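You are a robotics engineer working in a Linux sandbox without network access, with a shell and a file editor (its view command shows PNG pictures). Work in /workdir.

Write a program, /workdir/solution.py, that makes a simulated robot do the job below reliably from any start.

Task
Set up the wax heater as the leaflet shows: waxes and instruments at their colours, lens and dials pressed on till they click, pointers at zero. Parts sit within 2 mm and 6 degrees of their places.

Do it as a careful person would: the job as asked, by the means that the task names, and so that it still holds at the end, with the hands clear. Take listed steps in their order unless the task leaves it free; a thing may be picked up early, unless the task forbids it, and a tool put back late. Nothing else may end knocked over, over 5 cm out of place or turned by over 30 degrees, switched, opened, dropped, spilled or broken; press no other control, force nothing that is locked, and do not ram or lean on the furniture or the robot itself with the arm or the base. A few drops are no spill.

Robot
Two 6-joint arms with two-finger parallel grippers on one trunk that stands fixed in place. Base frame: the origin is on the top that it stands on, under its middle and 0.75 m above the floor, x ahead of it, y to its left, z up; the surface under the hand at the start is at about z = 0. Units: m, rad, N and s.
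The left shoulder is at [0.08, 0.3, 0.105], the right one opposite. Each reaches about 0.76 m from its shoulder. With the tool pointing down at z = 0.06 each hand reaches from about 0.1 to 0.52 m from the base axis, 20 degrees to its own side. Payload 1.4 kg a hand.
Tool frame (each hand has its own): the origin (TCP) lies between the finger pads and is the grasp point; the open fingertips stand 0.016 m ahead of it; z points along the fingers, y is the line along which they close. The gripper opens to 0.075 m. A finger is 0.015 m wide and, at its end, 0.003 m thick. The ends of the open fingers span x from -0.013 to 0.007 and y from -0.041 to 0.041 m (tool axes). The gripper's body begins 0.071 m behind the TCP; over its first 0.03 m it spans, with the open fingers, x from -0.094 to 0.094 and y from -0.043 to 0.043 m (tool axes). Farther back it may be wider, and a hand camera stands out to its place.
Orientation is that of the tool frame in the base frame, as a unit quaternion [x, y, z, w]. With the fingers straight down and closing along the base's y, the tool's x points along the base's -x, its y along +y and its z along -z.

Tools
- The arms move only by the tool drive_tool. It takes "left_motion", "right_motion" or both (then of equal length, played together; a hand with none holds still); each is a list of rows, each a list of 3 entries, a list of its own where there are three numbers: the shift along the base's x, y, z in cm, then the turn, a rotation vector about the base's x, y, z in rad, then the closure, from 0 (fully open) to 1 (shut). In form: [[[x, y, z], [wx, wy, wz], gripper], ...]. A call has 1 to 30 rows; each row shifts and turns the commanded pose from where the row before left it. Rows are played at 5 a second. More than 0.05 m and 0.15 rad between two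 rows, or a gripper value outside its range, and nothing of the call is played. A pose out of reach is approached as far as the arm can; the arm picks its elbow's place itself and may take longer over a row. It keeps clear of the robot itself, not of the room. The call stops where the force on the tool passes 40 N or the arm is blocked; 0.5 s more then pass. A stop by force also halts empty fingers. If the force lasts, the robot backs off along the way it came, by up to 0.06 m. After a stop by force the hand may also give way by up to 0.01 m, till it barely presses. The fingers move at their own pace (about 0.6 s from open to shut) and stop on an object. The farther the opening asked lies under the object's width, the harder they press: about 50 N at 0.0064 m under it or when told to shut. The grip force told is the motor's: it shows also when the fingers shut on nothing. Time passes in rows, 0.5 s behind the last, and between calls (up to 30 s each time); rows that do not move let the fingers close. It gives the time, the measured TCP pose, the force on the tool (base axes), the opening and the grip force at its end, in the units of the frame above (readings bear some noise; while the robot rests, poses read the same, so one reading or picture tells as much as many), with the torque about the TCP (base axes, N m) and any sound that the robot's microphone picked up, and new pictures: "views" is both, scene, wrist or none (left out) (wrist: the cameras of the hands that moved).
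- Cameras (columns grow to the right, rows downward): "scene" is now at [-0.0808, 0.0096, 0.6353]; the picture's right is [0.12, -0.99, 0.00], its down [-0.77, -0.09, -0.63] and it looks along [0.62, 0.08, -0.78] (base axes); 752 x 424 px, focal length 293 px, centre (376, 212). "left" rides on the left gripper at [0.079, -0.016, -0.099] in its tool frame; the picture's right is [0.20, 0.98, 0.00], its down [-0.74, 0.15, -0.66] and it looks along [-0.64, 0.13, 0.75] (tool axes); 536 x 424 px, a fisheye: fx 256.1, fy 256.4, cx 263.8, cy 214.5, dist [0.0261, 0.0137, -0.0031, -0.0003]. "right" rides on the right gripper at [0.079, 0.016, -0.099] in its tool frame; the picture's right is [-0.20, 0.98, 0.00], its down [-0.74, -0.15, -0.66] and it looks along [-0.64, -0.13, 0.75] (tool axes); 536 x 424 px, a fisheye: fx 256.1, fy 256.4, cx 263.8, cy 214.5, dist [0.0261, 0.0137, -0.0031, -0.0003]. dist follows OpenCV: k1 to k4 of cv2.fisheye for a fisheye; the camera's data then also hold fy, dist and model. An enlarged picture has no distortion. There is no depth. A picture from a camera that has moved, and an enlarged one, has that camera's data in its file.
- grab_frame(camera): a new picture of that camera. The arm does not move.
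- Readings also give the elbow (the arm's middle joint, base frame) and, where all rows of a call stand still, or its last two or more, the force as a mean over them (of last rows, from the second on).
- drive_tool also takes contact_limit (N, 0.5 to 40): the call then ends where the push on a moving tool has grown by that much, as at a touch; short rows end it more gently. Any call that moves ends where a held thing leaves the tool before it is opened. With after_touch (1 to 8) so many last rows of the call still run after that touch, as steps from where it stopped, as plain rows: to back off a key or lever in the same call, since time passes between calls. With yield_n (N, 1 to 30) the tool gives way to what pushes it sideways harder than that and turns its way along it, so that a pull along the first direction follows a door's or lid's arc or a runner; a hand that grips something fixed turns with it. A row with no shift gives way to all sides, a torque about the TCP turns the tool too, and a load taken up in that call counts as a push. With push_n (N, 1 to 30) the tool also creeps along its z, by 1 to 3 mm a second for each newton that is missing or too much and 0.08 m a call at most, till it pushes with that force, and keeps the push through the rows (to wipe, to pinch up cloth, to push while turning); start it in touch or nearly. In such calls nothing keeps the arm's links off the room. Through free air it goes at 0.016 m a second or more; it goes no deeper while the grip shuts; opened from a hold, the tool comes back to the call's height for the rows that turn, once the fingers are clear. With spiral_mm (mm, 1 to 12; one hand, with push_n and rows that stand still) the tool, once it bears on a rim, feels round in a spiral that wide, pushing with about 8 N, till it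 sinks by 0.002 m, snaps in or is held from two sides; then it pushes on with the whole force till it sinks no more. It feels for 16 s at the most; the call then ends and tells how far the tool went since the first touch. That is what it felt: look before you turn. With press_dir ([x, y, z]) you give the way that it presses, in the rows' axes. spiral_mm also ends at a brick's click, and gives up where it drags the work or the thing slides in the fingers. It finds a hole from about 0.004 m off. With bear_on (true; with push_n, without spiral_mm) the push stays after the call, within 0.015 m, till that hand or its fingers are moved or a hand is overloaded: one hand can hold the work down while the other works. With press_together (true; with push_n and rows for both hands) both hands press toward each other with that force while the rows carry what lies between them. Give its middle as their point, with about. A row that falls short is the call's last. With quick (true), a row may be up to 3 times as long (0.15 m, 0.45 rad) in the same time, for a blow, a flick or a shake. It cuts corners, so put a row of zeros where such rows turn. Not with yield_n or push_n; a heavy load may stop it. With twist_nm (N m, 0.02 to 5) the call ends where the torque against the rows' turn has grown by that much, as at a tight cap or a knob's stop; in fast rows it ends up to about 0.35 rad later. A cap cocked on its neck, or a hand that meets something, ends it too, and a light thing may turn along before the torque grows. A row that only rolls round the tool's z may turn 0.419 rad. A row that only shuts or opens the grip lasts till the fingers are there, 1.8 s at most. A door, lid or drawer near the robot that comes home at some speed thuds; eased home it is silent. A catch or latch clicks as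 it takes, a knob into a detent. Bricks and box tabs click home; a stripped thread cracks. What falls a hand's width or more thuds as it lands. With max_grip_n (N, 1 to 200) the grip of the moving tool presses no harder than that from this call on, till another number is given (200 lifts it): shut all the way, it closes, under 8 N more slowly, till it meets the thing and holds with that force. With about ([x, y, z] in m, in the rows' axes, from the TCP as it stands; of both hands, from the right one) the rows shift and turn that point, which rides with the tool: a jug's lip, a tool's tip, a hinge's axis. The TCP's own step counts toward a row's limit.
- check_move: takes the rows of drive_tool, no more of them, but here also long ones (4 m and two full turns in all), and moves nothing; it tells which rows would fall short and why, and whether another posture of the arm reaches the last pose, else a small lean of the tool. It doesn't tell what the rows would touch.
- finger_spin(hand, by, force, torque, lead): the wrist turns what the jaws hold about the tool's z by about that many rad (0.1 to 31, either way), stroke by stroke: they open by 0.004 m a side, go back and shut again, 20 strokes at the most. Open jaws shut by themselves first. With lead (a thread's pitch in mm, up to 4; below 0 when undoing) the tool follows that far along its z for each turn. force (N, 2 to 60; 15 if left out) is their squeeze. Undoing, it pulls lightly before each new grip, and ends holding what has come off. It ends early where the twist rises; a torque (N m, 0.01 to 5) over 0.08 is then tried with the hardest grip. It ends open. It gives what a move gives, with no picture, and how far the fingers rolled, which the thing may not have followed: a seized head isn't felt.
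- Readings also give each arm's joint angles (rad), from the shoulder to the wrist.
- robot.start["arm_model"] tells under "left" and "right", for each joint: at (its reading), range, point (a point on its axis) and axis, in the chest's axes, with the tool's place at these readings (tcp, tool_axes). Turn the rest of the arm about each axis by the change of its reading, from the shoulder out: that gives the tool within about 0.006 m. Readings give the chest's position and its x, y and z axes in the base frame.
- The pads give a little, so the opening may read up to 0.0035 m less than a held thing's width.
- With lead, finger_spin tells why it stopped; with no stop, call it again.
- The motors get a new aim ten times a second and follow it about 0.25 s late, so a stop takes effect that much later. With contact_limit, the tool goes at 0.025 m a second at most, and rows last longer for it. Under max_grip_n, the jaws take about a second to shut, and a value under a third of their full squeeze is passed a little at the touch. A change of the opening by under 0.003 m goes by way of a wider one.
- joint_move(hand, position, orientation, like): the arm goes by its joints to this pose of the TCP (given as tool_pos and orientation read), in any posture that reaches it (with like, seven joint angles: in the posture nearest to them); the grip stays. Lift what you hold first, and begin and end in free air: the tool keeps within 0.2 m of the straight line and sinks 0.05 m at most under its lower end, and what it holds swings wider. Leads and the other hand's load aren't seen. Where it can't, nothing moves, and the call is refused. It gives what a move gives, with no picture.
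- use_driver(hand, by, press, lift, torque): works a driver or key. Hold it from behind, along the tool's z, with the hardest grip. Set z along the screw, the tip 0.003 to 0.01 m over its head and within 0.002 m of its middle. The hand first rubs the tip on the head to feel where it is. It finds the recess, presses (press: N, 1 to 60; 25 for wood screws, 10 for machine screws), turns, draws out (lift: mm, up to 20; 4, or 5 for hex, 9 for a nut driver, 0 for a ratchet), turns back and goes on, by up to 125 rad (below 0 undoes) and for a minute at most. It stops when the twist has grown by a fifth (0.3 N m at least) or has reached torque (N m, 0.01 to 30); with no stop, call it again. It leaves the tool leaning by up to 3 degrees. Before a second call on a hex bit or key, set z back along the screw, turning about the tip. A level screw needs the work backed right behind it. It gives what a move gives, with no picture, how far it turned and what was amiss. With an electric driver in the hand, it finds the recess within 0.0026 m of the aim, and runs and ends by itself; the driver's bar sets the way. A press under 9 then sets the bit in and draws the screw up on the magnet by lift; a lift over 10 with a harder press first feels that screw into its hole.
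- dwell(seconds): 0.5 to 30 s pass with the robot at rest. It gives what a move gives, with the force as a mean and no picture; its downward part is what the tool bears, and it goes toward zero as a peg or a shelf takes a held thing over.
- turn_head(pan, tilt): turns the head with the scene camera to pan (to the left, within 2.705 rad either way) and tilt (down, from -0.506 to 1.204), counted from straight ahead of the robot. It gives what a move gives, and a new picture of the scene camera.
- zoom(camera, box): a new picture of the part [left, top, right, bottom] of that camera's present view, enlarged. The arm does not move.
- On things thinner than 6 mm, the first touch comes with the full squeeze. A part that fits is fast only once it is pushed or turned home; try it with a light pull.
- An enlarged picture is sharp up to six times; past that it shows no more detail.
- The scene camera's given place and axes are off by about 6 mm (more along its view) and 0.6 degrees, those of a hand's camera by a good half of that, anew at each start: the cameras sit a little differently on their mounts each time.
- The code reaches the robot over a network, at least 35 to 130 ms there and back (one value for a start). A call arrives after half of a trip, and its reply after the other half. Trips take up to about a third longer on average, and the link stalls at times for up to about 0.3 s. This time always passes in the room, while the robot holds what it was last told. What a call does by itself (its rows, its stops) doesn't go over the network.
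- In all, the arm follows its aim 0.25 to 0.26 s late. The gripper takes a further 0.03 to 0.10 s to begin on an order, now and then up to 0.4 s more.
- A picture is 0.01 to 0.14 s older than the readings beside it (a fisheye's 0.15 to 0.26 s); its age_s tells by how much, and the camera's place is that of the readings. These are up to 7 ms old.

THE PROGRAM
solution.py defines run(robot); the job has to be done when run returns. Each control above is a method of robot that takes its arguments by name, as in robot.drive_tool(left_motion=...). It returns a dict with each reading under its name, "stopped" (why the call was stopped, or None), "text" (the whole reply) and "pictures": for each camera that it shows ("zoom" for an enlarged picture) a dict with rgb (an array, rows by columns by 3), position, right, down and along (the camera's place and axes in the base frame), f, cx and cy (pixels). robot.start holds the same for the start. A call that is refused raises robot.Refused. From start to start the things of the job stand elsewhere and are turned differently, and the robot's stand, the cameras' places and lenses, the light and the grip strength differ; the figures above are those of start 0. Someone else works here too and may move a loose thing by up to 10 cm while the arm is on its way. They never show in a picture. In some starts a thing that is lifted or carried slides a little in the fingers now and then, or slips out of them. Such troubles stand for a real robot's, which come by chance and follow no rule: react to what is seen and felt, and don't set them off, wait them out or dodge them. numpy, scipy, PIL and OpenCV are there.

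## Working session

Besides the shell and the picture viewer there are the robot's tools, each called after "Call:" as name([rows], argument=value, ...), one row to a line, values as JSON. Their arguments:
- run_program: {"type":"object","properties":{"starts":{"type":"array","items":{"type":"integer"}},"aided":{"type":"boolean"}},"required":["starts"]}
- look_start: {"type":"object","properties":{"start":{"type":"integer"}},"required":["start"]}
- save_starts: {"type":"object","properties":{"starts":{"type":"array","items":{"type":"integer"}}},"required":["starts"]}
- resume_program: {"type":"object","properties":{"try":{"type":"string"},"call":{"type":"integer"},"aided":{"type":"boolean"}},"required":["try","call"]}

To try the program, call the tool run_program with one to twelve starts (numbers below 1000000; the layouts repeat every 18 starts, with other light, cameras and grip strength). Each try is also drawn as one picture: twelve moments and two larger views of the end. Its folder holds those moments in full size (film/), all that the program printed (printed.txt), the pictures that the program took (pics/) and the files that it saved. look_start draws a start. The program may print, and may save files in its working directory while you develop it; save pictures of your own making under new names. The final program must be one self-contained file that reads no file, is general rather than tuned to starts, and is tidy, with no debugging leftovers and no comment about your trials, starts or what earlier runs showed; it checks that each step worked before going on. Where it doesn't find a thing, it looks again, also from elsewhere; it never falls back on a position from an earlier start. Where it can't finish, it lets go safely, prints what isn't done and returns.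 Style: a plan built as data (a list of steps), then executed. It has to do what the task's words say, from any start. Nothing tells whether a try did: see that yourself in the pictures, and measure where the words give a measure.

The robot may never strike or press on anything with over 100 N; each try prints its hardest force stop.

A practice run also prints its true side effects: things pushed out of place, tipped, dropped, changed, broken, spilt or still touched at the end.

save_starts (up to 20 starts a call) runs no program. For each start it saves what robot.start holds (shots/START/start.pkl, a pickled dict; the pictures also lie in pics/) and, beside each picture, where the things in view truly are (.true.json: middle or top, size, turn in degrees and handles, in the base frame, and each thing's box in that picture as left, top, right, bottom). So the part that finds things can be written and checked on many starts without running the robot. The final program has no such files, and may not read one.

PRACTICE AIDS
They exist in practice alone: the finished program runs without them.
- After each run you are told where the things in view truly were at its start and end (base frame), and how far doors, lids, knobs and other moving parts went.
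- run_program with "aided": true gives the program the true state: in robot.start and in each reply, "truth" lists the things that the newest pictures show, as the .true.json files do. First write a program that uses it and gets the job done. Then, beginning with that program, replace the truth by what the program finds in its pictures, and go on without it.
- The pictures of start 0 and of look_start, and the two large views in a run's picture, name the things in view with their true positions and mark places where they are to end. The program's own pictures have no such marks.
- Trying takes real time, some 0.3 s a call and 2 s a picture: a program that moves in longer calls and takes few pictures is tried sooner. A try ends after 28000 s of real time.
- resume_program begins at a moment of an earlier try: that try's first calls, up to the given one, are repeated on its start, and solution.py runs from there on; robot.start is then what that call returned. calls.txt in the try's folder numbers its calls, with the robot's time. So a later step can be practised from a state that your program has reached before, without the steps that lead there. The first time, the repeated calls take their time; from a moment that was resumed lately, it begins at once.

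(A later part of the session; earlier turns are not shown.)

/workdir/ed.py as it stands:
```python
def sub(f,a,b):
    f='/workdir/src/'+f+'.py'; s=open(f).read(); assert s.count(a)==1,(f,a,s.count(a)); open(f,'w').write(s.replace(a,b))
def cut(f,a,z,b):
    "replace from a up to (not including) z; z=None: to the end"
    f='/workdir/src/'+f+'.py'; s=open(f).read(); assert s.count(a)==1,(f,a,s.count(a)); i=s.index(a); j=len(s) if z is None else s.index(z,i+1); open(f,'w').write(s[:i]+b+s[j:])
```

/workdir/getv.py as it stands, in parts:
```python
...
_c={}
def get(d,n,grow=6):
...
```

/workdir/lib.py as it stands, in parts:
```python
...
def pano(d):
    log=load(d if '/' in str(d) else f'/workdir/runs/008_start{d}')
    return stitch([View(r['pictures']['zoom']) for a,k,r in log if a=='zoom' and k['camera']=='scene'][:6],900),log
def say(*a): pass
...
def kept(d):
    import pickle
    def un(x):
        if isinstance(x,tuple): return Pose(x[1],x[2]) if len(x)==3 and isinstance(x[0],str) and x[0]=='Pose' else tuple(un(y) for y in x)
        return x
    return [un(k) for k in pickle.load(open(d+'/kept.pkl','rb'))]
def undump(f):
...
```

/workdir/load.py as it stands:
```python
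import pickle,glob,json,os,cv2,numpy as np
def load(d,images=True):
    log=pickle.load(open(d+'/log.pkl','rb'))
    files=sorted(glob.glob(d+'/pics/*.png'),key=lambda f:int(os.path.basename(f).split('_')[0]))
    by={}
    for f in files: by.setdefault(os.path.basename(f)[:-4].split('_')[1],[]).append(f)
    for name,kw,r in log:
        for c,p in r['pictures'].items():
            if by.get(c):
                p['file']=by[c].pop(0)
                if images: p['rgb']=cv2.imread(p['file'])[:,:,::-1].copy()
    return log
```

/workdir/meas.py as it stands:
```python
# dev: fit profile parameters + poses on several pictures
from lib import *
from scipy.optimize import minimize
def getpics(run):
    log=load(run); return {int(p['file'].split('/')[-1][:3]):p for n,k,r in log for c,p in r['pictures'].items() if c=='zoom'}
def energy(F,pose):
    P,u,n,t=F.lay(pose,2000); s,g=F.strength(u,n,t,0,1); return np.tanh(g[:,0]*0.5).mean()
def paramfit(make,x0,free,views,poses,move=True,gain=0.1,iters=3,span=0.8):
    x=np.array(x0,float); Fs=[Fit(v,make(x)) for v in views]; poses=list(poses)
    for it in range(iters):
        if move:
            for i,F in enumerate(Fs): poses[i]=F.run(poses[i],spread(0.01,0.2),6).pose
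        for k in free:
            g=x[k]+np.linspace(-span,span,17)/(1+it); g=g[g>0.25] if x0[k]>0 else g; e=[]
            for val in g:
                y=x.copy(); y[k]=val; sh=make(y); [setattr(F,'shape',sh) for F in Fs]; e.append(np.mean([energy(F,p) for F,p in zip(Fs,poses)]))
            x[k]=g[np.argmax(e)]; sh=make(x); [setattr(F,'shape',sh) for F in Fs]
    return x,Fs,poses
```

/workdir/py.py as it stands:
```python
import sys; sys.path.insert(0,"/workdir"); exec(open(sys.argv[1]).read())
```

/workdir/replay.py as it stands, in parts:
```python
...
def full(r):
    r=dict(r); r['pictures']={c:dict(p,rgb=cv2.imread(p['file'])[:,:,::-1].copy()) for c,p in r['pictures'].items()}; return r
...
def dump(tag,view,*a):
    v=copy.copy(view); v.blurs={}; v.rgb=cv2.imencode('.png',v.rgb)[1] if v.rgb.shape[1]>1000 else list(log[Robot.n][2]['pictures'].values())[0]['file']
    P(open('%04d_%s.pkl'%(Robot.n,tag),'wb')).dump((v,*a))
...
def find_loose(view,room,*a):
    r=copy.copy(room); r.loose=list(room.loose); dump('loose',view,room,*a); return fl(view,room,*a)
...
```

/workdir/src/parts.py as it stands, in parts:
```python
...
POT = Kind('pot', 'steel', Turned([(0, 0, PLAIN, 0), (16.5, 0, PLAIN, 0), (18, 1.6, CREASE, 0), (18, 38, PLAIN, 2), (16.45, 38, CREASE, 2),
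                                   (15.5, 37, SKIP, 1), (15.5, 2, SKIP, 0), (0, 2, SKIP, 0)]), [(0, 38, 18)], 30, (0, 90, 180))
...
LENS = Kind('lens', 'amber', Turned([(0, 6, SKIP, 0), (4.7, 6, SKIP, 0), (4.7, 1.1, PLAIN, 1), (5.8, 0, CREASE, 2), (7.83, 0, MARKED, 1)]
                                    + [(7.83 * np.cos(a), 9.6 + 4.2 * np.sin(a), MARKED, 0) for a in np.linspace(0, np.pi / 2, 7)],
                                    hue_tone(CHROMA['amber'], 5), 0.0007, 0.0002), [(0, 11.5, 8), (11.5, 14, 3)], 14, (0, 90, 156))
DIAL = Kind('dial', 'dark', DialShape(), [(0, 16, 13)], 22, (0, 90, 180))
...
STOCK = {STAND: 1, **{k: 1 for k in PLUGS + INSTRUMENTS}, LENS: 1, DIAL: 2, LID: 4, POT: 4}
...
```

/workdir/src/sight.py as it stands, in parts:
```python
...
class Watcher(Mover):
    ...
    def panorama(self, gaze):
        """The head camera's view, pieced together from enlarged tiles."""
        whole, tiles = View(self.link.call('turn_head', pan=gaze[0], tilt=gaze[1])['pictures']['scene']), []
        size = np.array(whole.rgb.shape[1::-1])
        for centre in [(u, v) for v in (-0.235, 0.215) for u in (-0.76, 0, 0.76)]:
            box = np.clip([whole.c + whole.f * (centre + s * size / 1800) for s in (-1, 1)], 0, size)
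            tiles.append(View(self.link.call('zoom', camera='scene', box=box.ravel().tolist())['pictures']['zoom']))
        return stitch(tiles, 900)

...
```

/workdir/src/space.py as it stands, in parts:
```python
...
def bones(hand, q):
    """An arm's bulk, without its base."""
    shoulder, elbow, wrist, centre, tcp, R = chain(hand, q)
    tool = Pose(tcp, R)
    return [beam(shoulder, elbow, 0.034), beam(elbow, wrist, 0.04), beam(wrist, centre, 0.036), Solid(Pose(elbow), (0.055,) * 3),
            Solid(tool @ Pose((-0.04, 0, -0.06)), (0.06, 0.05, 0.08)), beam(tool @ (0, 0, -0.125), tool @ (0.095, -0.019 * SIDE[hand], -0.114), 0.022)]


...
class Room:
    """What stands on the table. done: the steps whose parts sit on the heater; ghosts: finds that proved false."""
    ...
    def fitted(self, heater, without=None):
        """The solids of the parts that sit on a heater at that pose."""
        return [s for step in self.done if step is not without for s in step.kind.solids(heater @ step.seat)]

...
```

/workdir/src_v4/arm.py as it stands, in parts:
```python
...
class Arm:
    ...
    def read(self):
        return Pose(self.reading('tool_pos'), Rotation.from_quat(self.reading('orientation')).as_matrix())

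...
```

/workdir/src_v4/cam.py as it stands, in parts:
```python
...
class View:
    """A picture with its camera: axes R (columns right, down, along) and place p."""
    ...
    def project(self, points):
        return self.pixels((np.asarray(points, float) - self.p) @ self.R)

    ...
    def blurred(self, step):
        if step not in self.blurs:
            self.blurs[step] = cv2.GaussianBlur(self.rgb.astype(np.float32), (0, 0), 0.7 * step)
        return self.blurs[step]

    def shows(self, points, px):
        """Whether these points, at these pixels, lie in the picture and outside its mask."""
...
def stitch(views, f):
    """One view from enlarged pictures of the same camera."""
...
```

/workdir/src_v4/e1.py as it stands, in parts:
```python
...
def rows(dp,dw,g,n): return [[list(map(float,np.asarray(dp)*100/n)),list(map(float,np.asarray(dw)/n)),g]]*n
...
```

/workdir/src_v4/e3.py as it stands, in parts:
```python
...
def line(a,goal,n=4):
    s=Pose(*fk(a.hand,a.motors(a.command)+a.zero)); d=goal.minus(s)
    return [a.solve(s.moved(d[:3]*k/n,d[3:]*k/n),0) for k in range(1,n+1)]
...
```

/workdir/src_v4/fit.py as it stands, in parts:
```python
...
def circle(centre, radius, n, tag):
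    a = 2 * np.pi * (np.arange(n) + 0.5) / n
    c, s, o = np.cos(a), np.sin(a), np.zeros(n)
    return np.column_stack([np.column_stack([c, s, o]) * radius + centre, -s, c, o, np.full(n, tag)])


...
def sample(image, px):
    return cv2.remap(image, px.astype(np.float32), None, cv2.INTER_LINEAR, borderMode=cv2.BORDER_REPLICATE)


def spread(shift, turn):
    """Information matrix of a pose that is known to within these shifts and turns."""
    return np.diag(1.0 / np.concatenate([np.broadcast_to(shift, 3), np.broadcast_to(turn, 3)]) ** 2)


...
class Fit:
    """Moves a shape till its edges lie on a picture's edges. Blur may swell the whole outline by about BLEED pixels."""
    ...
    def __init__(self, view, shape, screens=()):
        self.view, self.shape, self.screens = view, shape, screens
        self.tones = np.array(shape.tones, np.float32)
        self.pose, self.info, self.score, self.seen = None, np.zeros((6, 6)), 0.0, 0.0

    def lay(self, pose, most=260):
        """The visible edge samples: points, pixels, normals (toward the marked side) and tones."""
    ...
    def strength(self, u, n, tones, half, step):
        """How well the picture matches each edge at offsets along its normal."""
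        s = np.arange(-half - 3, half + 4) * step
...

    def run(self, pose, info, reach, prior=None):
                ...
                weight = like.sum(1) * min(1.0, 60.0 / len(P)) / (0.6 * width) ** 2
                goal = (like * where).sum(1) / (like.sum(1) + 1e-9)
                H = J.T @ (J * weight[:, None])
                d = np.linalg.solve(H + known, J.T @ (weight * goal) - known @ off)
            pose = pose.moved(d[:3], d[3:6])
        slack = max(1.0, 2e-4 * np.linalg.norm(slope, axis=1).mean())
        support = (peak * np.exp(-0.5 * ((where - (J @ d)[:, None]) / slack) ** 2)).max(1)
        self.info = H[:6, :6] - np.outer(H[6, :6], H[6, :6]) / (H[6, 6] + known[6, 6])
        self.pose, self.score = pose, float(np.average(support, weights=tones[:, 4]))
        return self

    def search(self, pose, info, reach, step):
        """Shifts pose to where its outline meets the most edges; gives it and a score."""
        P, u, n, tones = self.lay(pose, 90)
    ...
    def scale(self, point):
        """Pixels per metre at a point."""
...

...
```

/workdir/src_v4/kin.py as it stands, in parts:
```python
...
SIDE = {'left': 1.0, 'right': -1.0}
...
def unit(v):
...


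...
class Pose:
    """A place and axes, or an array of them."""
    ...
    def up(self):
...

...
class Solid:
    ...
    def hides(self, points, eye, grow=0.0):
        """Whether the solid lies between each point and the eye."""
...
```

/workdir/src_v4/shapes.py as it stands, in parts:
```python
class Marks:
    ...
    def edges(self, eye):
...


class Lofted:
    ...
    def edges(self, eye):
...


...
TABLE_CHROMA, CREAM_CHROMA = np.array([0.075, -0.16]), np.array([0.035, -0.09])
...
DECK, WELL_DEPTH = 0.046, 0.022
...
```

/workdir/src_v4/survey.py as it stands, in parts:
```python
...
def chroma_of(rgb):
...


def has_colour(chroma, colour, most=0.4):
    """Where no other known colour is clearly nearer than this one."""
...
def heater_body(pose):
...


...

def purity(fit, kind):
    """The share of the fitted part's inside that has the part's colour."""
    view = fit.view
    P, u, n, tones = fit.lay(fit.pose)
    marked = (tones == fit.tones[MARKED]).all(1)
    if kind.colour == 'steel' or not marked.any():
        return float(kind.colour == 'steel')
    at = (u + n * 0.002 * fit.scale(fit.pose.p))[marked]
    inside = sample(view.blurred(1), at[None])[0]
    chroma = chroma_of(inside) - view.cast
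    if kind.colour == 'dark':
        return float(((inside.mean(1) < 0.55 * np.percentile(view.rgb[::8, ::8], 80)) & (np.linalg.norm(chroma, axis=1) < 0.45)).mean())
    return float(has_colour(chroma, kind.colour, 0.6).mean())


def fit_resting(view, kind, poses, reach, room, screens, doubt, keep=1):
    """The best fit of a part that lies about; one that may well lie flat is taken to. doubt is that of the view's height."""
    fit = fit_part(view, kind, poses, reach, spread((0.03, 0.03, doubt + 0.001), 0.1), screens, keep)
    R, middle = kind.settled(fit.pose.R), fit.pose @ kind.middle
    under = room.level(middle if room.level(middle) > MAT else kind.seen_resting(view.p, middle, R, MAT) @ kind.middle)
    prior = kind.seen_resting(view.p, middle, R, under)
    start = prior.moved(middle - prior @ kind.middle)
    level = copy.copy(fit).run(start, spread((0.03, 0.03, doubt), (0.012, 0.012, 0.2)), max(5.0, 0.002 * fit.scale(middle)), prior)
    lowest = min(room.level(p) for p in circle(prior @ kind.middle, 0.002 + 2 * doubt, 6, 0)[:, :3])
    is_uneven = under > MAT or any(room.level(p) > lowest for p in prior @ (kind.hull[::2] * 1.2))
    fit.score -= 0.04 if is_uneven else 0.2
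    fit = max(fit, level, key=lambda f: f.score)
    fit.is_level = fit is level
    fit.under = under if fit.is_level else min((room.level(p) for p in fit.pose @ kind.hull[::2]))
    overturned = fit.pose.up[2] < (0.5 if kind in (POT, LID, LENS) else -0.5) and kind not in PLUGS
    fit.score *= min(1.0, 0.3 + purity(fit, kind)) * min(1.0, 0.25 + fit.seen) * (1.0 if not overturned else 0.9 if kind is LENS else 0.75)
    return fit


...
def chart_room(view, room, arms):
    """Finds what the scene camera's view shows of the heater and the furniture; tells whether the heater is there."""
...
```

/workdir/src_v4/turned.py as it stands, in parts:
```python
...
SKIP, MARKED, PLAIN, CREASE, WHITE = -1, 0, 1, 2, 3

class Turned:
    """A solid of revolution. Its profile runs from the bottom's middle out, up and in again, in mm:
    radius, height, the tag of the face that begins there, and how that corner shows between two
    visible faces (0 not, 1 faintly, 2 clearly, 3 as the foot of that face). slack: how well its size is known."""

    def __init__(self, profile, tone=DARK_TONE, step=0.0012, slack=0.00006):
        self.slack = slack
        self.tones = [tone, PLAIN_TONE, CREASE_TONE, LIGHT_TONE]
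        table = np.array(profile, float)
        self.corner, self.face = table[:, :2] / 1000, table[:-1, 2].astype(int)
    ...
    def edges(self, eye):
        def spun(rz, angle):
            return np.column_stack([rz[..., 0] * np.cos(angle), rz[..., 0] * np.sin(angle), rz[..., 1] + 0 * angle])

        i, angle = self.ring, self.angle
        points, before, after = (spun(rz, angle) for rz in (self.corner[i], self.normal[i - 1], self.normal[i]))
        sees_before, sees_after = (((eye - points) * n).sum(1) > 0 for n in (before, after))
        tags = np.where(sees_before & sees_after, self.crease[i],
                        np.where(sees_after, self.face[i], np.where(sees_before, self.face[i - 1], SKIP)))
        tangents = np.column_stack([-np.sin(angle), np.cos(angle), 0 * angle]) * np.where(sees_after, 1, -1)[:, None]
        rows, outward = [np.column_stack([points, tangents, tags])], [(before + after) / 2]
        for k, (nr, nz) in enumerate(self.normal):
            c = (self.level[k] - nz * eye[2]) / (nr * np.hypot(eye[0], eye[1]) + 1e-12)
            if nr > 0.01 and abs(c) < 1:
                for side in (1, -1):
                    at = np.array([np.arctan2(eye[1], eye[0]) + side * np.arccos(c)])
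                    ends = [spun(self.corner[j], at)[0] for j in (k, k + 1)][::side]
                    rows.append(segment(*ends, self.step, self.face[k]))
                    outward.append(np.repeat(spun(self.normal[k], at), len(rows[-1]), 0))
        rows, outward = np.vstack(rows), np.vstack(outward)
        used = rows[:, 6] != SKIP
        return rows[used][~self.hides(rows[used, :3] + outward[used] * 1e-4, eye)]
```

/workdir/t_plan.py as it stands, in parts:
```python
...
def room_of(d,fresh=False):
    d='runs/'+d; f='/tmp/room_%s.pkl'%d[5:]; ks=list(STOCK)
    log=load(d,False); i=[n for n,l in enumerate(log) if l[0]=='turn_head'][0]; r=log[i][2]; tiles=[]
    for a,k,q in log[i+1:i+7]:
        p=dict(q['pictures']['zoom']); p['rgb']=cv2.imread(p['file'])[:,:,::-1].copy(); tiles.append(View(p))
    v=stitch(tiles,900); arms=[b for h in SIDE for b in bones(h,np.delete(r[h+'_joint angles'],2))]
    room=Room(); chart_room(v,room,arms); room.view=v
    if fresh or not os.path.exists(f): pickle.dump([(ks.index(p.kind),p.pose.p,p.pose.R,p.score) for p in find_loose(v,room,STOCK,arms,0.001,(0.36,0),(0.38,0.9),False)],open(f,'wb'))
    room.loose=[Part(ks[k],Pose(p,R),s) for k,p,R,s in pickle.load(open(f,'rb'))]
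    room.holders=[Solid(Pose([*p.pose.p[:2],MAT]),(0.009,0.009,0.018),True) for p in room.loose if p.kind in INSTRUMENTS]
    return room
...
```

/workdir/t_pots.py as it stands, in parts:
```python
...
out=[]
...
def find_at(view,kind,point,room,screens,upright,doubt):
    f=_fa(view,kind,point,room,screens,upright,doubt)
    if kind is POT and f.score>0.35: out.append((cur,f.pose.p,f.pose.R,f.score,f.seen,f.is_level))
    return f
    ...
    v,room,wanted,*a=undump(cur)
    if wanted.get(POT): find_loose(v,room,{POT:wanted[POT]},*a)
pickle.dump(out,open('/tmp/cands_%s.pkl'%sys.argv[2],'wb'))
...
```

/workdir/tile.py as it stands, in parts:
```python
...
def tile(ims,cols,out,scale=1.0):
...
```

View /tmp/t.png

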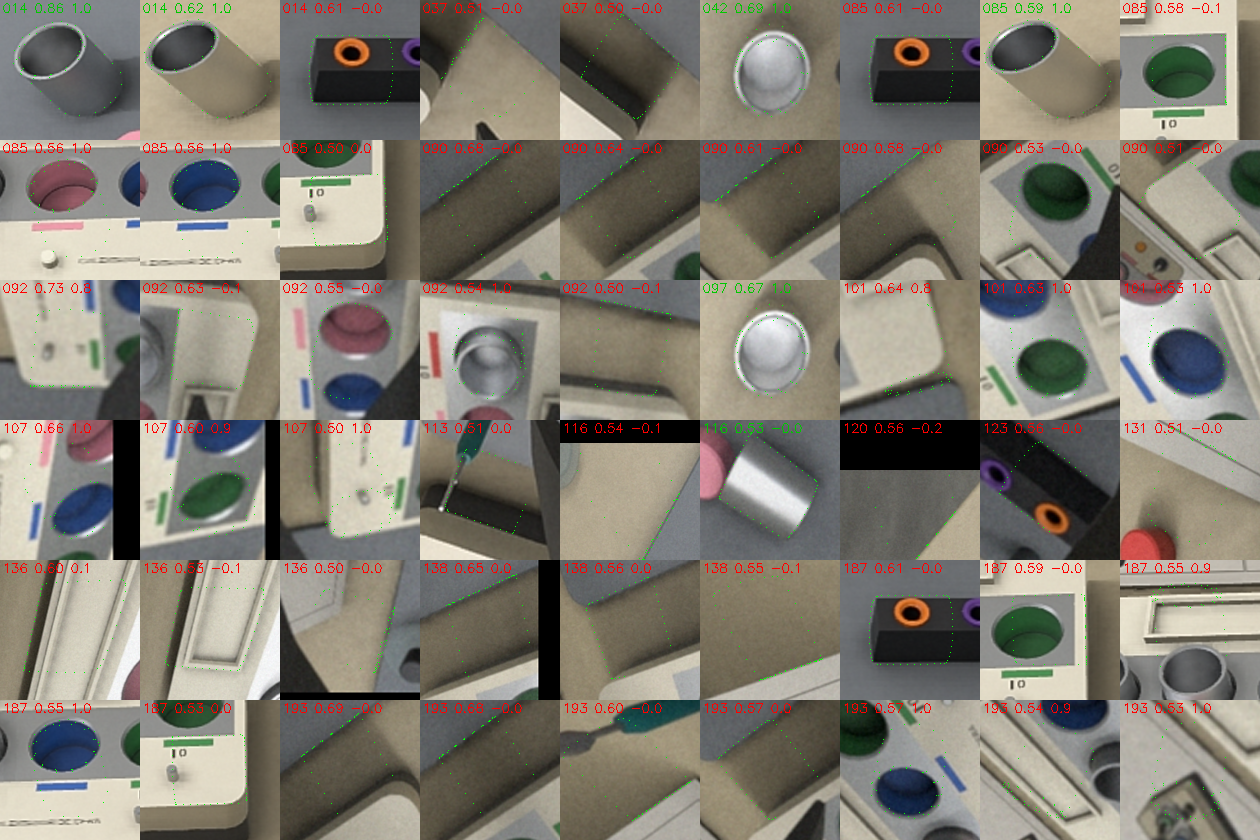

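```bash
cd /workdir; cat > t_x.py <<'EOF'
from lib import *
import pickle
C=pickle.load(open('/tmp/cands_017_start35.pkl','rb'))
ims=[]
for tag,rank in (('0090',0),('0092',0),('0116',1),('0097',0),('0138',0)):
    f,p,R,s,sn,lv=sorted([c for c in C if tag in c[0]],key=lambda c:-c[3])[rank]
    pose=Pose(p,R); m=pose@POT.middle; v,room,*a=undump(f)
    fit=Fit(v,POT.shape,[heater_body(room.heater)]*int(m[2]<DECK)+room.fitted(room.heater)); k=250/(0.075*fit.scale(m)); c=v.project(m[None])[0]
    M=np.array([[k,0,125-k*c[0]],[0,k,125-k*c[1]]]); im=cv2.warpAffine(v.rgb[:,:,::-1],M,(250,250),flags=cv2.INTER_CUBIC).copy()
    P,u,n,t=fit.lay(pose); ss,g=fit.strength(u,n,t,2,1); sup=np.tanh(g[:,1:4].max(1))**2
    print(tag,s,sn,lv,len(u),'px/mm',fit.scale(m)/1000,'sup',np.average(sup,weights=t[:,4]),m)
    for uu,q in zip(u,sup): cv2.circle(im,tuple(int(x) for x in M@[*uu,1]),1,(0,255*q,255*(1-q)),-1)
    ims.append(im)
a=undump('dump/017_start35/0014_loose.pkl')[0]; b=undump('dump/017_start35/0187_loose.pkl')[0]
d=np.log(a.blurred(2)+15)-np.log(b.blurred(2)+15); print(np.percentile(np.abs(d),[50,90,99]),np.median(d,(0,1)))
d=cv2.resize(np.clip(np.linalg.norm(d,axis=2)*1000,0,255).astype(np.uint8),(1250,488),interpolation=cv2.INTER_AREA)
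cv2.imwrite('/tmp/t.png',np.vstack([np.hstack(ims),np.dstack([d]*3)]))
EOF
python3 t_x.py
```

```text
0090 0.6763654596721813 0.8472222222222222 True 122 px/mm 1.1911970970022767 sup 0.93249005 [0.3923 0.0345 0.0145]Traceback (most recent call last):
  File "/workdir/t_x.py", line 12, in <module>
    for uu,q in zip(u,sup): cv2.circle(im,tuple(int(x) for x in M@[*uu,1]),1,(0,255*q,255*(1-q)),-1)
                            ~~~~~~~~~~^^^^^^^^^^^^^^^^^^^^^^^^^^^^^^^^^^^^^^^^^^^^^^^^^^^^^^^^^^^^^^
cv2.error: OpenCV(4.12.0) :-1: error: (-5:Bad argument) in function 'circle'
> Overload resolution failed:
>  - Scalar value for argument 'color' is not numeric
>  - Scalar value for argument 'color' is not numeric
```

View /tmp/t.png

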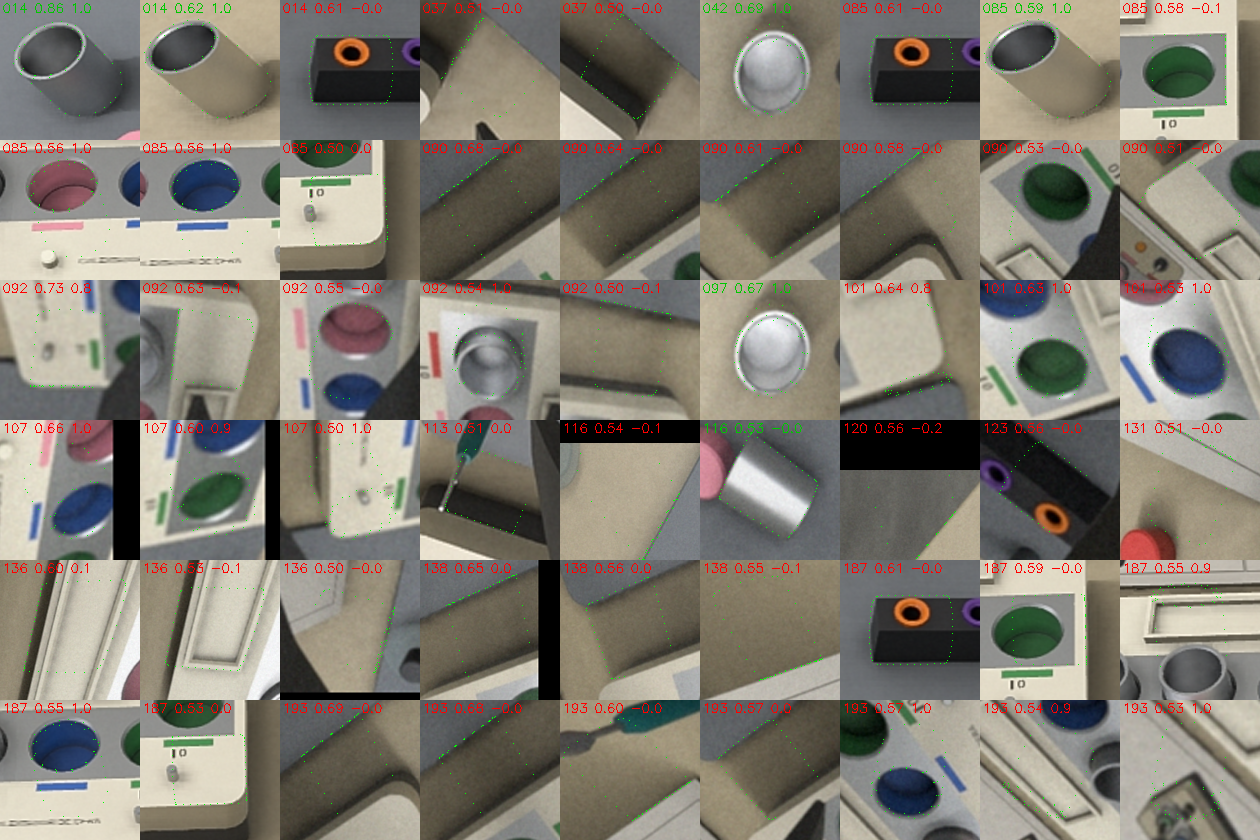

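```bash
cd /workdir; sed -i 's/(0,255\*q,255\*(1-q))/(0,int(255*q),int(255*(1-q)))/' t_x.py; python3 t_x.py
```

```text
0090 0.6763654596721813 0.8472222222222222 True 122 px/mm 1.1911970970022767 sup 0.93249005 [0.3923 0.0345 0.0145]
0092 0.7279401117070319 0.8333333333333334 False 120 px/mm 0.6726043011990653 sup 0.8682267 [0.3656 0.1062 0.0583]
0116 0.5261543611698509 1.0 True 150 px/mm 1.3089879764033752 sup 0.8532727 [0.2739 0.4168 0.0217]
0097 0.6709079738796648 1.0 True 180 px/mm 1.0468413671236259 sup 0.91904813 [0.1213 0.4199 0.019 ]
0138 0.6497635472861678 0.8472222222222222 False 122 px/mm 1.7032563285404867 sup 0.92552066 [0.426  0.0354 0.0145]
[0.0032 0.016  0.4993] [-0.0003 -0.0004 -0.0004]
```

View /tmp/t.png

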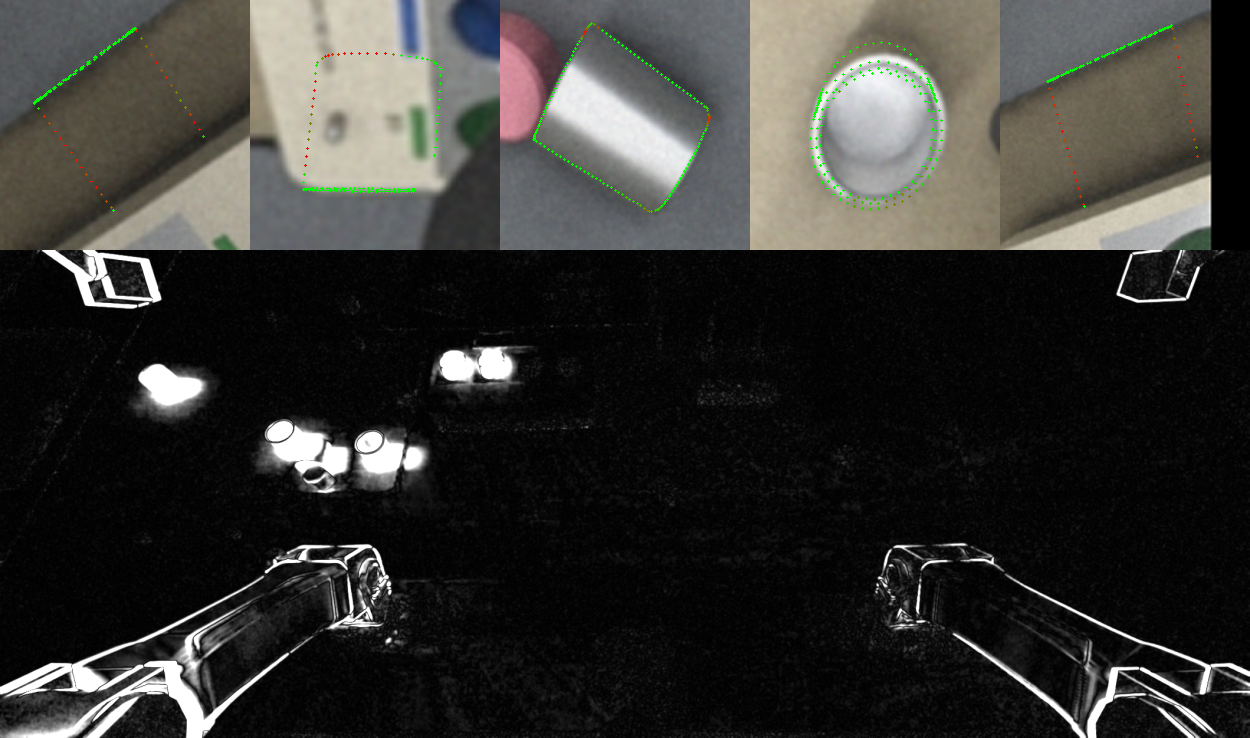

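```bash
cd /workdir; pkill -f replay.py; cp -r src src_v5; cat ed.py; sed -n 1,139p src/shapes.py | grep -n "class \|Turned\|def edges" ; python3 - <<'EOF'
from ed import *
sub('turned','''        used = rows[:, 6] != SKIP
        return rows[used][~self.hides(rows[used, :3] + outward[used] * 1e-4, eye)]
''','''        used = rows[:, 6] != SKIP
        return thinned(rows[used][~self.hides(rows[used, :3] + outward[used] * 1e-4, eye)], eye, 0.6 * self.step)
''')
sub('turned','''class Turned:
''','''def thinned(edges, eye, cell):
    """Of edge samples that the eye sees in one place, only the clearest."""
    sight, order = edges[:, :3] - eye, np.argsort(edges[:, 6], kind='stable')
    across = unit(np.cross(eye, (0.3, 0.5, 0.02)))
    place = np.floor(sight @ np.column_stack([across, np.cross(unit(eye), across)]) / (sight @ eye)[:, None] * (eye @ eye) / cell)
    return edges[np.sort(order[np.unique(place[order] @ (1, 4096), return_index=True)[1]])]


class Turned:
''')
EOF
sed -i 's/find_loose(v,room,{POT:wanted\[POT\]},\*a)/find_loose(v,room,{POT:wanted[POT],STAND:wanted.get(STAND,0)},*a)/; s/f.score>0.35/f.score>0.3/' t_pots.py; time python3 py.py t_pots.py 017_start35 32
```

```text
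def sub(f,a,b):
    f='/workdir/src/'+f+'.py'; s=open(f).read(); assert s.count(a)==1,(f,a,s.count(a)); open(f,'w').write(s.replace(a,b))
def cut(f,a,z,b):
    "replace from a up to (not including) z; z=None: to the end"
    f='/workdir/src/'+f+'.py'; s=open(f).read(); assert s.count(a)==1,(f,a,s.count(a)); i=s.index(a); j=len(s) if z is None else s.index(z,i+1); open(f,'w').write(s[:i]+b+s[j:])
3:class Marks:
9:    def edges(self, eye):
13:class Lofted:
27:    def edges(self, eye):
32:class MatShape(Lofted):
40:    def edges(self, eye):
45:class Fingers:
55:    def edges(self, eye):
60:class DialShape(Turned):
68:    def edges(self, eye):
75:class LidShape(Turned):
81:        self.knob = Turned([(0, 8.9, SKIP, 0)] + knob)
82:        self.spigot = Turned([(0, 0, SKIP, 0), (13, 0, CREASE, 0), (15.1, 2.65, CREASE, 0), (15.1, 6, CREASE, 0), (0, 6, SKIP, 0)])
84:    def edges(self, eye):
97:class StandShape(Lofted):
106:    def edges(self, eye):
116:class HeaterShape:
133:    def edges(self, eye):
447
real	2m24.765s
user	2m24.083s
sys	0m5.824s
```

```bash
cd /workdir; grep -n "thinned" src/*.py; sed -n 58,96p src/shapes.py; cat > t_c.py <<'EOF'
from lib import *
import pickle
C=pickle.load(open('/tmp/cands_017_start35.pkl','rb'))
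true=[(281,335),(298,455),(400,668),(124,416),(274,416)]
ims=[];seen=[]
raw=lambda c:c[3]/(0.75 if c[2][2,2]<0.5 else 1)
C=[c for c in C if raw(c)>0.56 or min(np.linalg.norm((Pose(c[1],c[2])@POT.middle)[:2]*1000-q) for q in true)<20]
last=None
for c0 in sorted(C,key=lambda c:(c[0],-raw(c))):
    f,p,R,s,sn,lv=c0
    pose=Pose(p,R); m=pose@POT.middle
    if any(f==g and np.linalg.norm(m-q)<0.03 for g,q in seen): continue
    seen.append((f,m))
    if f!=last: v,room,*a=undump(f); last=f
    fit=Fit(v,POT.shape,[heater_body(room.heater)]*int(m[2]<DECK)+room.fitted(room.heater)); k=140/(0.075*fit.scale(m)); c=v.project(m[None])[0]
    M=np.array([[k,0,70-k*c[0]],[0,k,70-k*c[1]]]); im=cv2.warpAffine(v.rgb[:,:,::-1],M,(140,140),flags=cv2.INTER_CUBIC).copy()
    for u in fit.lay(pose,80)[1]: cv2.circle(im,tuple(int(x) for x in M@[*u,1]),0,(0,255,0),-1)
    t=min(np.linalg.norm(m[:2]*1000-q) for q in true)<20
    cv2.putText(im,'%s %.2f %.1f'%(f[-13:-10],raw(c0),pose.up[2]),(2,12),0,.42,(0,200,0) if t else (0,0,255),1); ims.append((raw(c0)+t,im))
ims=[i for _,i in sorted(ims,key=lambda x:-x[0])]
print(len(ims)); tile(ims[:45],9,'/tmp/t.png',1)
EOF
python3 t_c.py
```

```text
src/turned.py:7:def thinned(edges, eye, cell):
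src/turned.py:72:        return thinned(rows[used][~self.hides(rows[used, :3] + outward[used] * 1e-4, eye)], eye, 0.6 * self.step)


class DialShape(Turned):
    """The dial, with its pointer along y and twelve ribs round its lower part."""

    def __init__(self):
        super().__init__([(0, 0, MARKED, 0), (12.47, 0, MARKED, 0), (12.47, 11.3, MARKED, 0), (12.47, 14.5, MARKED, 1),
                          (11.03, 16, MARKED, 1), (0, 16, SKIP, 0)])
        self.pointer = rectangle(-0.0013, 0.0013, 0.0019, 0.0112, 0.0162, 0.0007, WHITE)

    def edges(self, eye):
        rows = super().edges(eye)
        rib = np.where(rows[:, 5] == 0, np.abs(np.cos(6 * np.arctan2(rows[:, 1], rows[:, 0]))), 0.75)
        rows[:, :2] *= 1 + 0.049 * (rib * (rows[:, 2] < 0.0113))[:, None]
        return np.vstack([rows, self.pointer[:len(self.pointer) * (eye[2] > 0.03)]])


class LidShape(Turned):
    """The lid: a dark knob on a clear disc, through which its spigot shows."""

    def __init__(self):
        knob = [(6.45, 8.9, MARKED, 3), (7.6, 21.9, MARKED, 1), (6.5, 23, MARKED, 1), (0, 23, SKIP, 0)]
        super().__init__([(0, 6, SKIP, 0), (19.5, 6, PLAIN, 0), (19.5, 8, PLAIN, 1)] + knob)
        self.knob = Turned([(0, 8.9, SKIP, 0)] + knob)
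        self.spigot = Turned([(0, 0, SKIP, 0), (13, 0, CREASE, 0), (15.1, 2.65, CREASE, 0), (15.1, 6, CREASE, 0), (0, 6, SKIP, 0)])

    def edges(self, eye):
        under = self.spigot.edges(eye)
        return np.vstack([super().edges(eye), under[~self.knob.hides(under[:, :3], eye)]])


# Chroma: the logarithms of red and of blue over green, in neutral light.
CHROMA = {'red': (0.97, -0.08), 'pink': (0.41, 0.10), 'blue': (-0.55, 0.56), 'green': (-0.60, -0.50),
          'amber': (0.45, -1.5), 'orange': (0.75, -0.95), 'purple': (0.45, 0.8), 'teal': (-1.1, 0.0)}
TABLE_CHROMA, CREAM_CHROMA = np.array([0.075, -0.16]), np.array([0.035, -0.09])
WAXES, HANDLES = ('red', 'pink', 'blue', 'green'), ('orange', 'purple', 'teal')
RING_X, RING_TOP = (-0.036, 0.0, 0.036), 0.030


94
```

View /tmp/t.png

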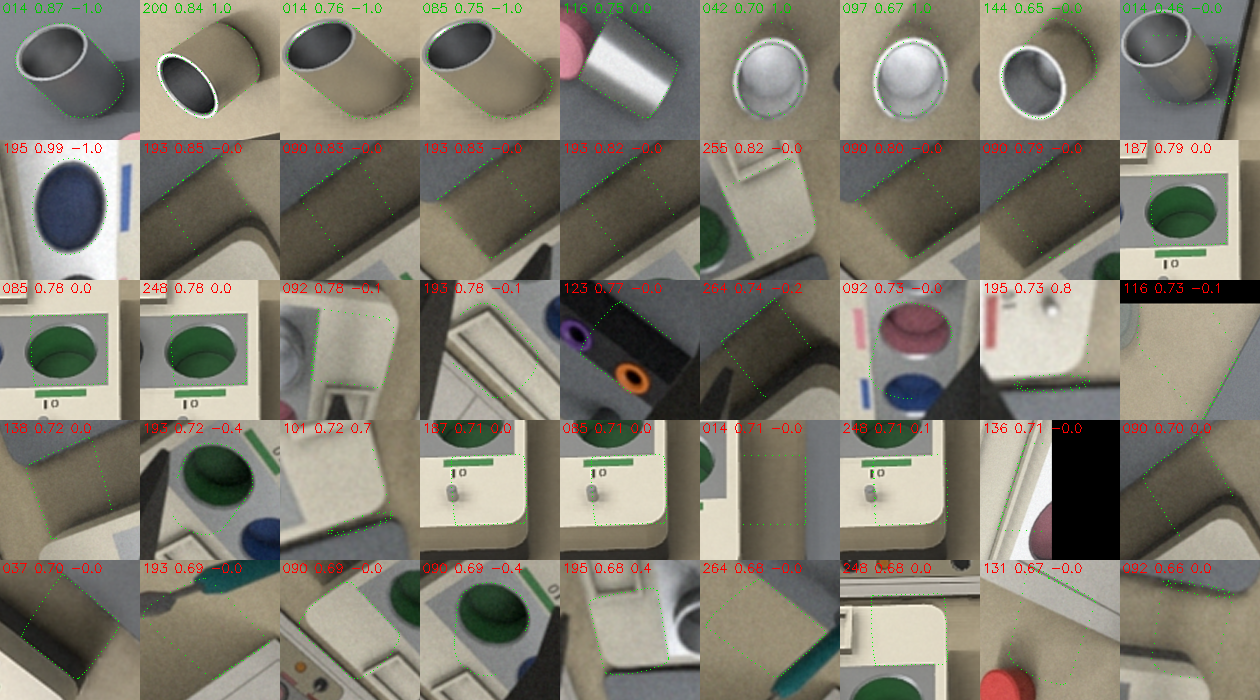

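```bash
cd /workdir; cp src_v5/turned.py src/turned.py; python3 - <<'EOF'
from ed import *
sub('fit','''        self.pose, self.score = pose, float(np.average(support, weights=tones[:, 4]))
        return self
''','''        self.pose, self.score = pose, float(np.average(support, weights=tones[:, 4]))
        crowd = np.exp(-((u[:, None] - u) ** 2).sum(2) / (4 * slack) ** 2) @ tones[:, 4]
        self.cover = float(np.average(support, weights=tones[:, 4] / crowd))
        return self
''')
sub('fit','''        self.pose, self.info, self.score, self.seen = None, np.zeros((6, 6)), 0.0, 0.0
''','''        self.pose, self.info, self.score, self.cover, self.seen = None, np.zeros((6, 6)), 0.0, 0.0, 0.0
''')
EOF
cat > t_first.py <<'EOF'
# dumps the first panorama + room of runs to dump/first
from lib import *
import glob,pickle,lib,types
sys.modules['sol']=lib
os.makedirs('dump/first',exist_ok=True)
class P(pickle.Pickler):
    def persistent_id(s,o):
        if isinstance(o,Kind): return ('kind',list(STOCK).index(o))
for d in sorted(glob.glob('runs/01[5-7]_*'))[int(sys.argv[2])::2]:
    log=load(d,False); i=[n for n,l in enumerate(log) if l[0]=='turn_head'][0]; r=log[i][2]; tiles=[]
    for a,k,q in log[i+1:i+7]:
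        p=dict(q['pictures']['zoom']); p['rgb']=cv2.imread(p['file'])[:,:,::-1].copy(); tiles.append(View(p))
    v=stitch(tiles,900); arms=[b for h in SIDE for b in bones(h,np.delete(r[h+'_joint angles'],2))]
    room=Room(); chart_room(v,room,arms); v.blurs={}; v.rgb=cv2.imencode('.png',v.rgb)[1]
    P(open('dump/first/%s_loose.pkl'%d[5:],'wb')).dump((v,room,dict(STOCK),arms,0.001,(0.36,0),(0.38,0.9),False))
EOF
export OMP_NUM_THREADS=1; (python3 py.py t_first.py 0 & python3 py.py t_first.py 1; wait) 2>&1 | tail -3; ls dump/first | wc -l; python3 -c "
import json,glob
f=sorted(glob.glob('/workdir/shots/17/pics/*scene*.true.json')); print(f); d=json.load(open(f[0])); print(str(d)[:600])"
```

```text
26
['/workdir/shots/17/pics/000_scene.true.json']
{'time_s': 0.0, 'things': [{'name': 'wax heater', 'centre': [0.401, 0.164, 0.028], 'size': [0.22, 0.144, 0.055], 'yaw': -88.0, 'tilt': 0, 'foot_top_z': [0.0, 0.055], 'box': [327, 159, 424, 226]}, {'name': 'steel wax pot', 'centre': [0.124, 0.416, 0.019], 'size': [0.036, 0.036, 0.038], 'yaw': 140.0, 'tilt': 0, 'foot_top_z': [0.0, 0.038]}, {'name': 'red wax plug', 'centre': [0.566, 0.447, 0.013], 'size': [0.027, 0.027, 0.026], 'yaw': 63.0, 'tilt': 0, 'foot_top_z': [0.0, 0.026], 'box': [296, 127, 307, 139]}, {'name': 'clear pot lid', 'centre': [0.534, 0.558, 0.012], 'size': [0.039, 0.039, 0.023],
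```

```bash
cd /workdir; cat > t_pots.py <<'EOF'
# all pot candidates of dumped find_loose calls, with features -> /tmp/cands_K.pkl
from lib import *
import glob,pickle,lib,re,json
out=[]
_fa=find_at
def truths(f):
    run=re.search(r'(\d{3}_start(\d+))',f); K=kept('runs/'+run[1])
    t=[(k[4]@POT.middle)[:2] for k in K if k[1]=='located' and list(STOCK)[k[3]] is POT][:4 if 'first' in f else 0]
    t+=[np.array(q['centre'][:2]) for q in json.load(open('shots/%d/pics/000_scene.true.json'%(int(run[2])%18)))['things'] if q['name']=='steel wax pot']
    return t+[np.array(q)/1000 for q in [(400,668),(274,416)]*(run[2]=='35')]
def feats(f):
    v,pose=f.view,f.pose
    side=np.vstack([circle(Z*z,0.018,24,0)[:,:3] for z in (0.008,0.019,0.03)]); disc=np.vstack([circle(Z*0,r,n,0)[:,:3] for r,n in((0.005,6),(0.011,12))])
    P=pose@np.vstack([side,disc,disc+Z*0.038]); N=np.vstack([side*[1,1,0]/0.018,np.tile(-Z,(18,1)),np.tile(Z,(18,1))])@pose.R.T
    e=unit(v.p-pose@POT.middle); mirror=2*(N@e)*N[:,2]-e[2]
    ok=(N@e>0.25)&((mirror>0.1)|(np.arange(len(P))>=90))&v.shows(P,v.project(P))
    for s in f.screens: ok&=~s.hides(P,v.p)
    if ok.sum()<3: return None
    return sample(v.blurred(1),v.project(P[ok])[None])[0],v.cast
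def find_at(view,kind,point,room,screens,upright,doubt):
    f=_fa(view,kind,point,room,screens,upright,doubt)
    if kind is POT and f.score>0.3: out.append((cur,f.pose.p,f.pose.R,f.score,f.seen,f.is_level,f.cover,feats(f),min(np.linalg.norm((f.pose@POT.middle)[:2]-q) for q in T)))
    return f
lib.find_at=find_at
files=sorted(glob.glob('dump/017_start35/*loose.pkl'))[:32]+sorted(glob.glob('dump/first/*'))
for cur in files[int(sys.argv[2])::2]:
    v,room,wanted,*a=undump(cur); T=truths(cur)
    if wanted.get(POT): find_loose(v,room,wanted if 'first' in cur else {POT:wanted[POT]},*a)
pickle.dump(out,open('/tmp/cands_%s.pkl'%sys.argv[2],'wb'))
print(len(out))
EOF
export OMP_NUM_THREADS=1; time (python3 py.py t_pots.py 0 & python3 py.py t_pots.py 1; wait) 2>&1 | tail -5
cat > t_c.py <<'EOF'
from lib import *
import pickle
C=pickle.load(open('/tmp/cands_0.pkl','rb'))+pickle.load(open('/tmp/cands_1.pkl','rb'))
im=np.full((420,1260,3),255,np.uint8)
for f,p,R,s,sn,lv,cov,ft,dist in C:
    raw=s/(0.75 if R[2,2]<0.5 else 1)
    true=dist<0.012 and (R[2,2]>0.5 or abs(p[0]-0.274)<0.03 and 'start35/' in f); 
    if not true and dist<0.035: continue
    col=(0,160,0) if true else (0,0,255) if R[2,2]<0.5 else (255,0,0)
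    cv2.circle(im,(int(raw*400),int(410-cov*400)),2+true,col,-1)
    if ft is not None and (true or raw>0.55):
        c=np.median(chroma_of(ft[0])-ft[1],0); cv2.circle(im,(int(630+c[0]*900),int(210-c[1]*900)),2+true,col,-1)
        l=ft[0].mean(1); cv2.circle(im,(int(850+min(1,np.log(np.percentile(l,90)/np.percentile(l,10))/1.5)*400),int(410-cov*400)),2+true,col,-1)
for k in range(11):
    for x0 in (0,850): cv2.line(im,(x0+40*k,405),(x0+40*k,415),0); cv2.line(im,(x0,410-40*k),(x0+8,410-40*k),0)
for k in range(-2,3): cv2.line(im,(630+90*k,205),(630+90*k,215),0); cv2.line(im,(625,210+90*k),(635,210+90*k),0)
cv2.imwrite('/tmp/t.png',im)
EOF
python3 t_c.py
```

```text
375
419
real	4m53.542s
user	9m25.300s
sys	0m8.369s
```

```bash
cd /workdir; python3 t_c.py; ls -la /tmp/t.png
```

```text
-rw-r--r-- 1 agent agent 20564 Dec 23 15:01 /tmp/t.png
```

View /tmp/t.png

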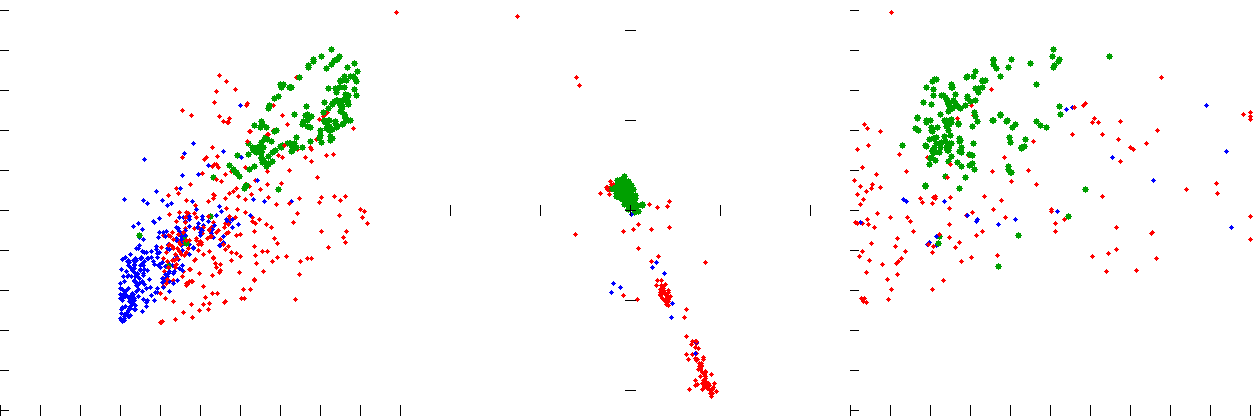

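```bash
cd /workdir
python3 - <<'EOF'
from ed import *
cut('survey','def purity(fit, kind):','def fit_resting','''def steeliness(fit):
    """How much the fitted pot looks like steel: grey, with light and shade, in its mouth and where it mirrors the ceiling."""
    view, pose = fit.view, fit.pose
    side = np.vstack([circle(Z * z, 0.018, 24, 0)[:, :3] for z in (0.008, 0.019, 0.03)])
    disc = np.vstack([circle(Z * 0, r, n, 0)[:, :3] for r, n in ((0.005, 6), (0.011, 12))])
    points, to_eye = pose @ np.vstack([side, disc, disc + Z * POT.height]), unit(view.p - pose @ POT.middle)
    normals = np.vstack([side * [1, 1, 0] / 0.018, 0 * disc - Z, 0 * disc + Z]) @ pose.R.T
    is_grey = (2 * (normals @ to_eye) * normals[:, 2] - to_eye[2] > 0.1) | (np.arange(len(points)) >= len(side))
    used = is_grey & (normals @ to_eye > 0.25) & view.shows(points, view.project(points))
    for screen in fit.screens:
        used &= ~screen.hides(points, view.p)
    if used.sum() < 3:
        return 0.4
    rgb = sample(view.blurred(1), view.project(points[used])[None])[0]
    dark, light = np.percentile(rgb.mean(1) + 1, (10, 90))
    return float((np.linalg.norm(chroma_of(rgb) - view.cast - STEEL_CHROMA, axis=1) < 0.07).mean() * min(1, np.log(light / dark) / 0.2))


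def is_wrong_end(fit):
    """Whether the fitted lens shows its dark socket where its bright dome should be, or the other way round."""
    view, pose = fit.view, fit.pose
    facing = unit(view.p - pose.p) @ pose.up
    inner, outer = (np.median(sample(view.blurred(1), view.project(pose @ circle(Z * 0.0115 * (facing > 0), r, 16, 0)[:, :3])[None])[0, :, 0])
                    for r in (0.003, 0.0066))
    return abs(facing) > 0.35 and (inner < 0.82 * outer) == (facing > 0)


def purity(fit, kind):
    """The share of the fitted part's inside that has the part's colour."""
    if kind is POT:
        return steeliness(fit)
    view = fit.view
    P, u, n, tones = fit.lay(fit.pose)
    marked = (tones == fit.tones[MARKED]).all(1)
    if not marked.any() or kind is LENS and is_wrong_end(fit):
        return 0.3 * marked.any()
    at = (u + n * 0.002 * fit.scale(fit.pose.p))[marked]
    inside = sample(view.blurred(1), at[None])[0]
    chroma = chroma_of(inside) - view.cast
    if kind.colour == 'dark':
        return float(((inside.mean(1) < 0.55 * np.percentile(view.rgb[::8, ::8], 80)) & (np.linalg.norm(chroma, axis=1) < 0.45)).mean())
    return float(has_colour(chroma, kind.colour, 0.6).mean())


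''')
sub('shapes','TABLE_CHROMA, CREAM_CHROMA = np.array([0.075, -0.16]), np.array([0.035, -0.09])','TABLE_CHROMA, CREAM_CHROMA, STEEL_CHROMA = np.array([(0.075, -0.16), (0.035, -0.09), (-0.005, 0.02)])')
sub('parts','14, (0, 90, 156))','14, (0, 90, 157, 180))')
EOF
cat > t_x.py <<'EOF'
from getv import *
import glob,getv,re
rows=[]
for d in sorted(glob.glob('runs/01[5-7]_*')):
    K=kept(d); cast={}
    for n,h in re.findall(r'\[(\d+)\] calibrated (\w+)',open(d+'/out.txt').read()):
        k=[k for k in K if k[1]=='fit' and k[2]==h and k[0]<=int(n) and k[6]>.6][-1]; v,pose=get(d,k[0])
        cream=pose@np.array([(x,y,DECK) for x in (-0.09,-0.05,0.09) for y in (-0.064,-0.044,0.04)])
        cast[h]=np.median(chroma_of(sample(v.blurred(2),v.project(cream)[None])[0]),0)-CREAM_CHROMA
    o=[]
    for k in [k for k in K if k[1]=='locate' and list(STOCK)[k[3]] is POT and k[6]>0.55][:6]:
        v,pose=get(d,k[0]); v.cast=cast[k[2]]
        f=Fit(v,POT.shape).run(pose,spread(0.001,0.01),4)
        rows.append((f.score,f.cover,steeliness(f)))
        if rows[-1][2]<0.7 or f.cover<0.55: print(d[5:],k[0],np.round(rows[-1],2),'%.1f'%pose.up[2])
    getv._c.clear()
print(len(rows),np.percentile(rows,[0,5,25,50,95],axis=0).T)
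EOF
python3 t_x.py
```

```text
016_start17 163 [0.8  0.53 0.  ] 0.0
016_start17 214 [0.81 0.47 0.39] 0.1
017_start33 135 [0.95 0.93 0.11] 1.0
017_start35 330 [0.56 0.56 0.  ] -0.0
131 [[0.5597 0.7495 0.8196 0.8685 0.9423]
 [0.4747 0.7217 0.7842 0.8308 0.928 ]
 [0.     0.9722 1.     1.     1.    ]]
```

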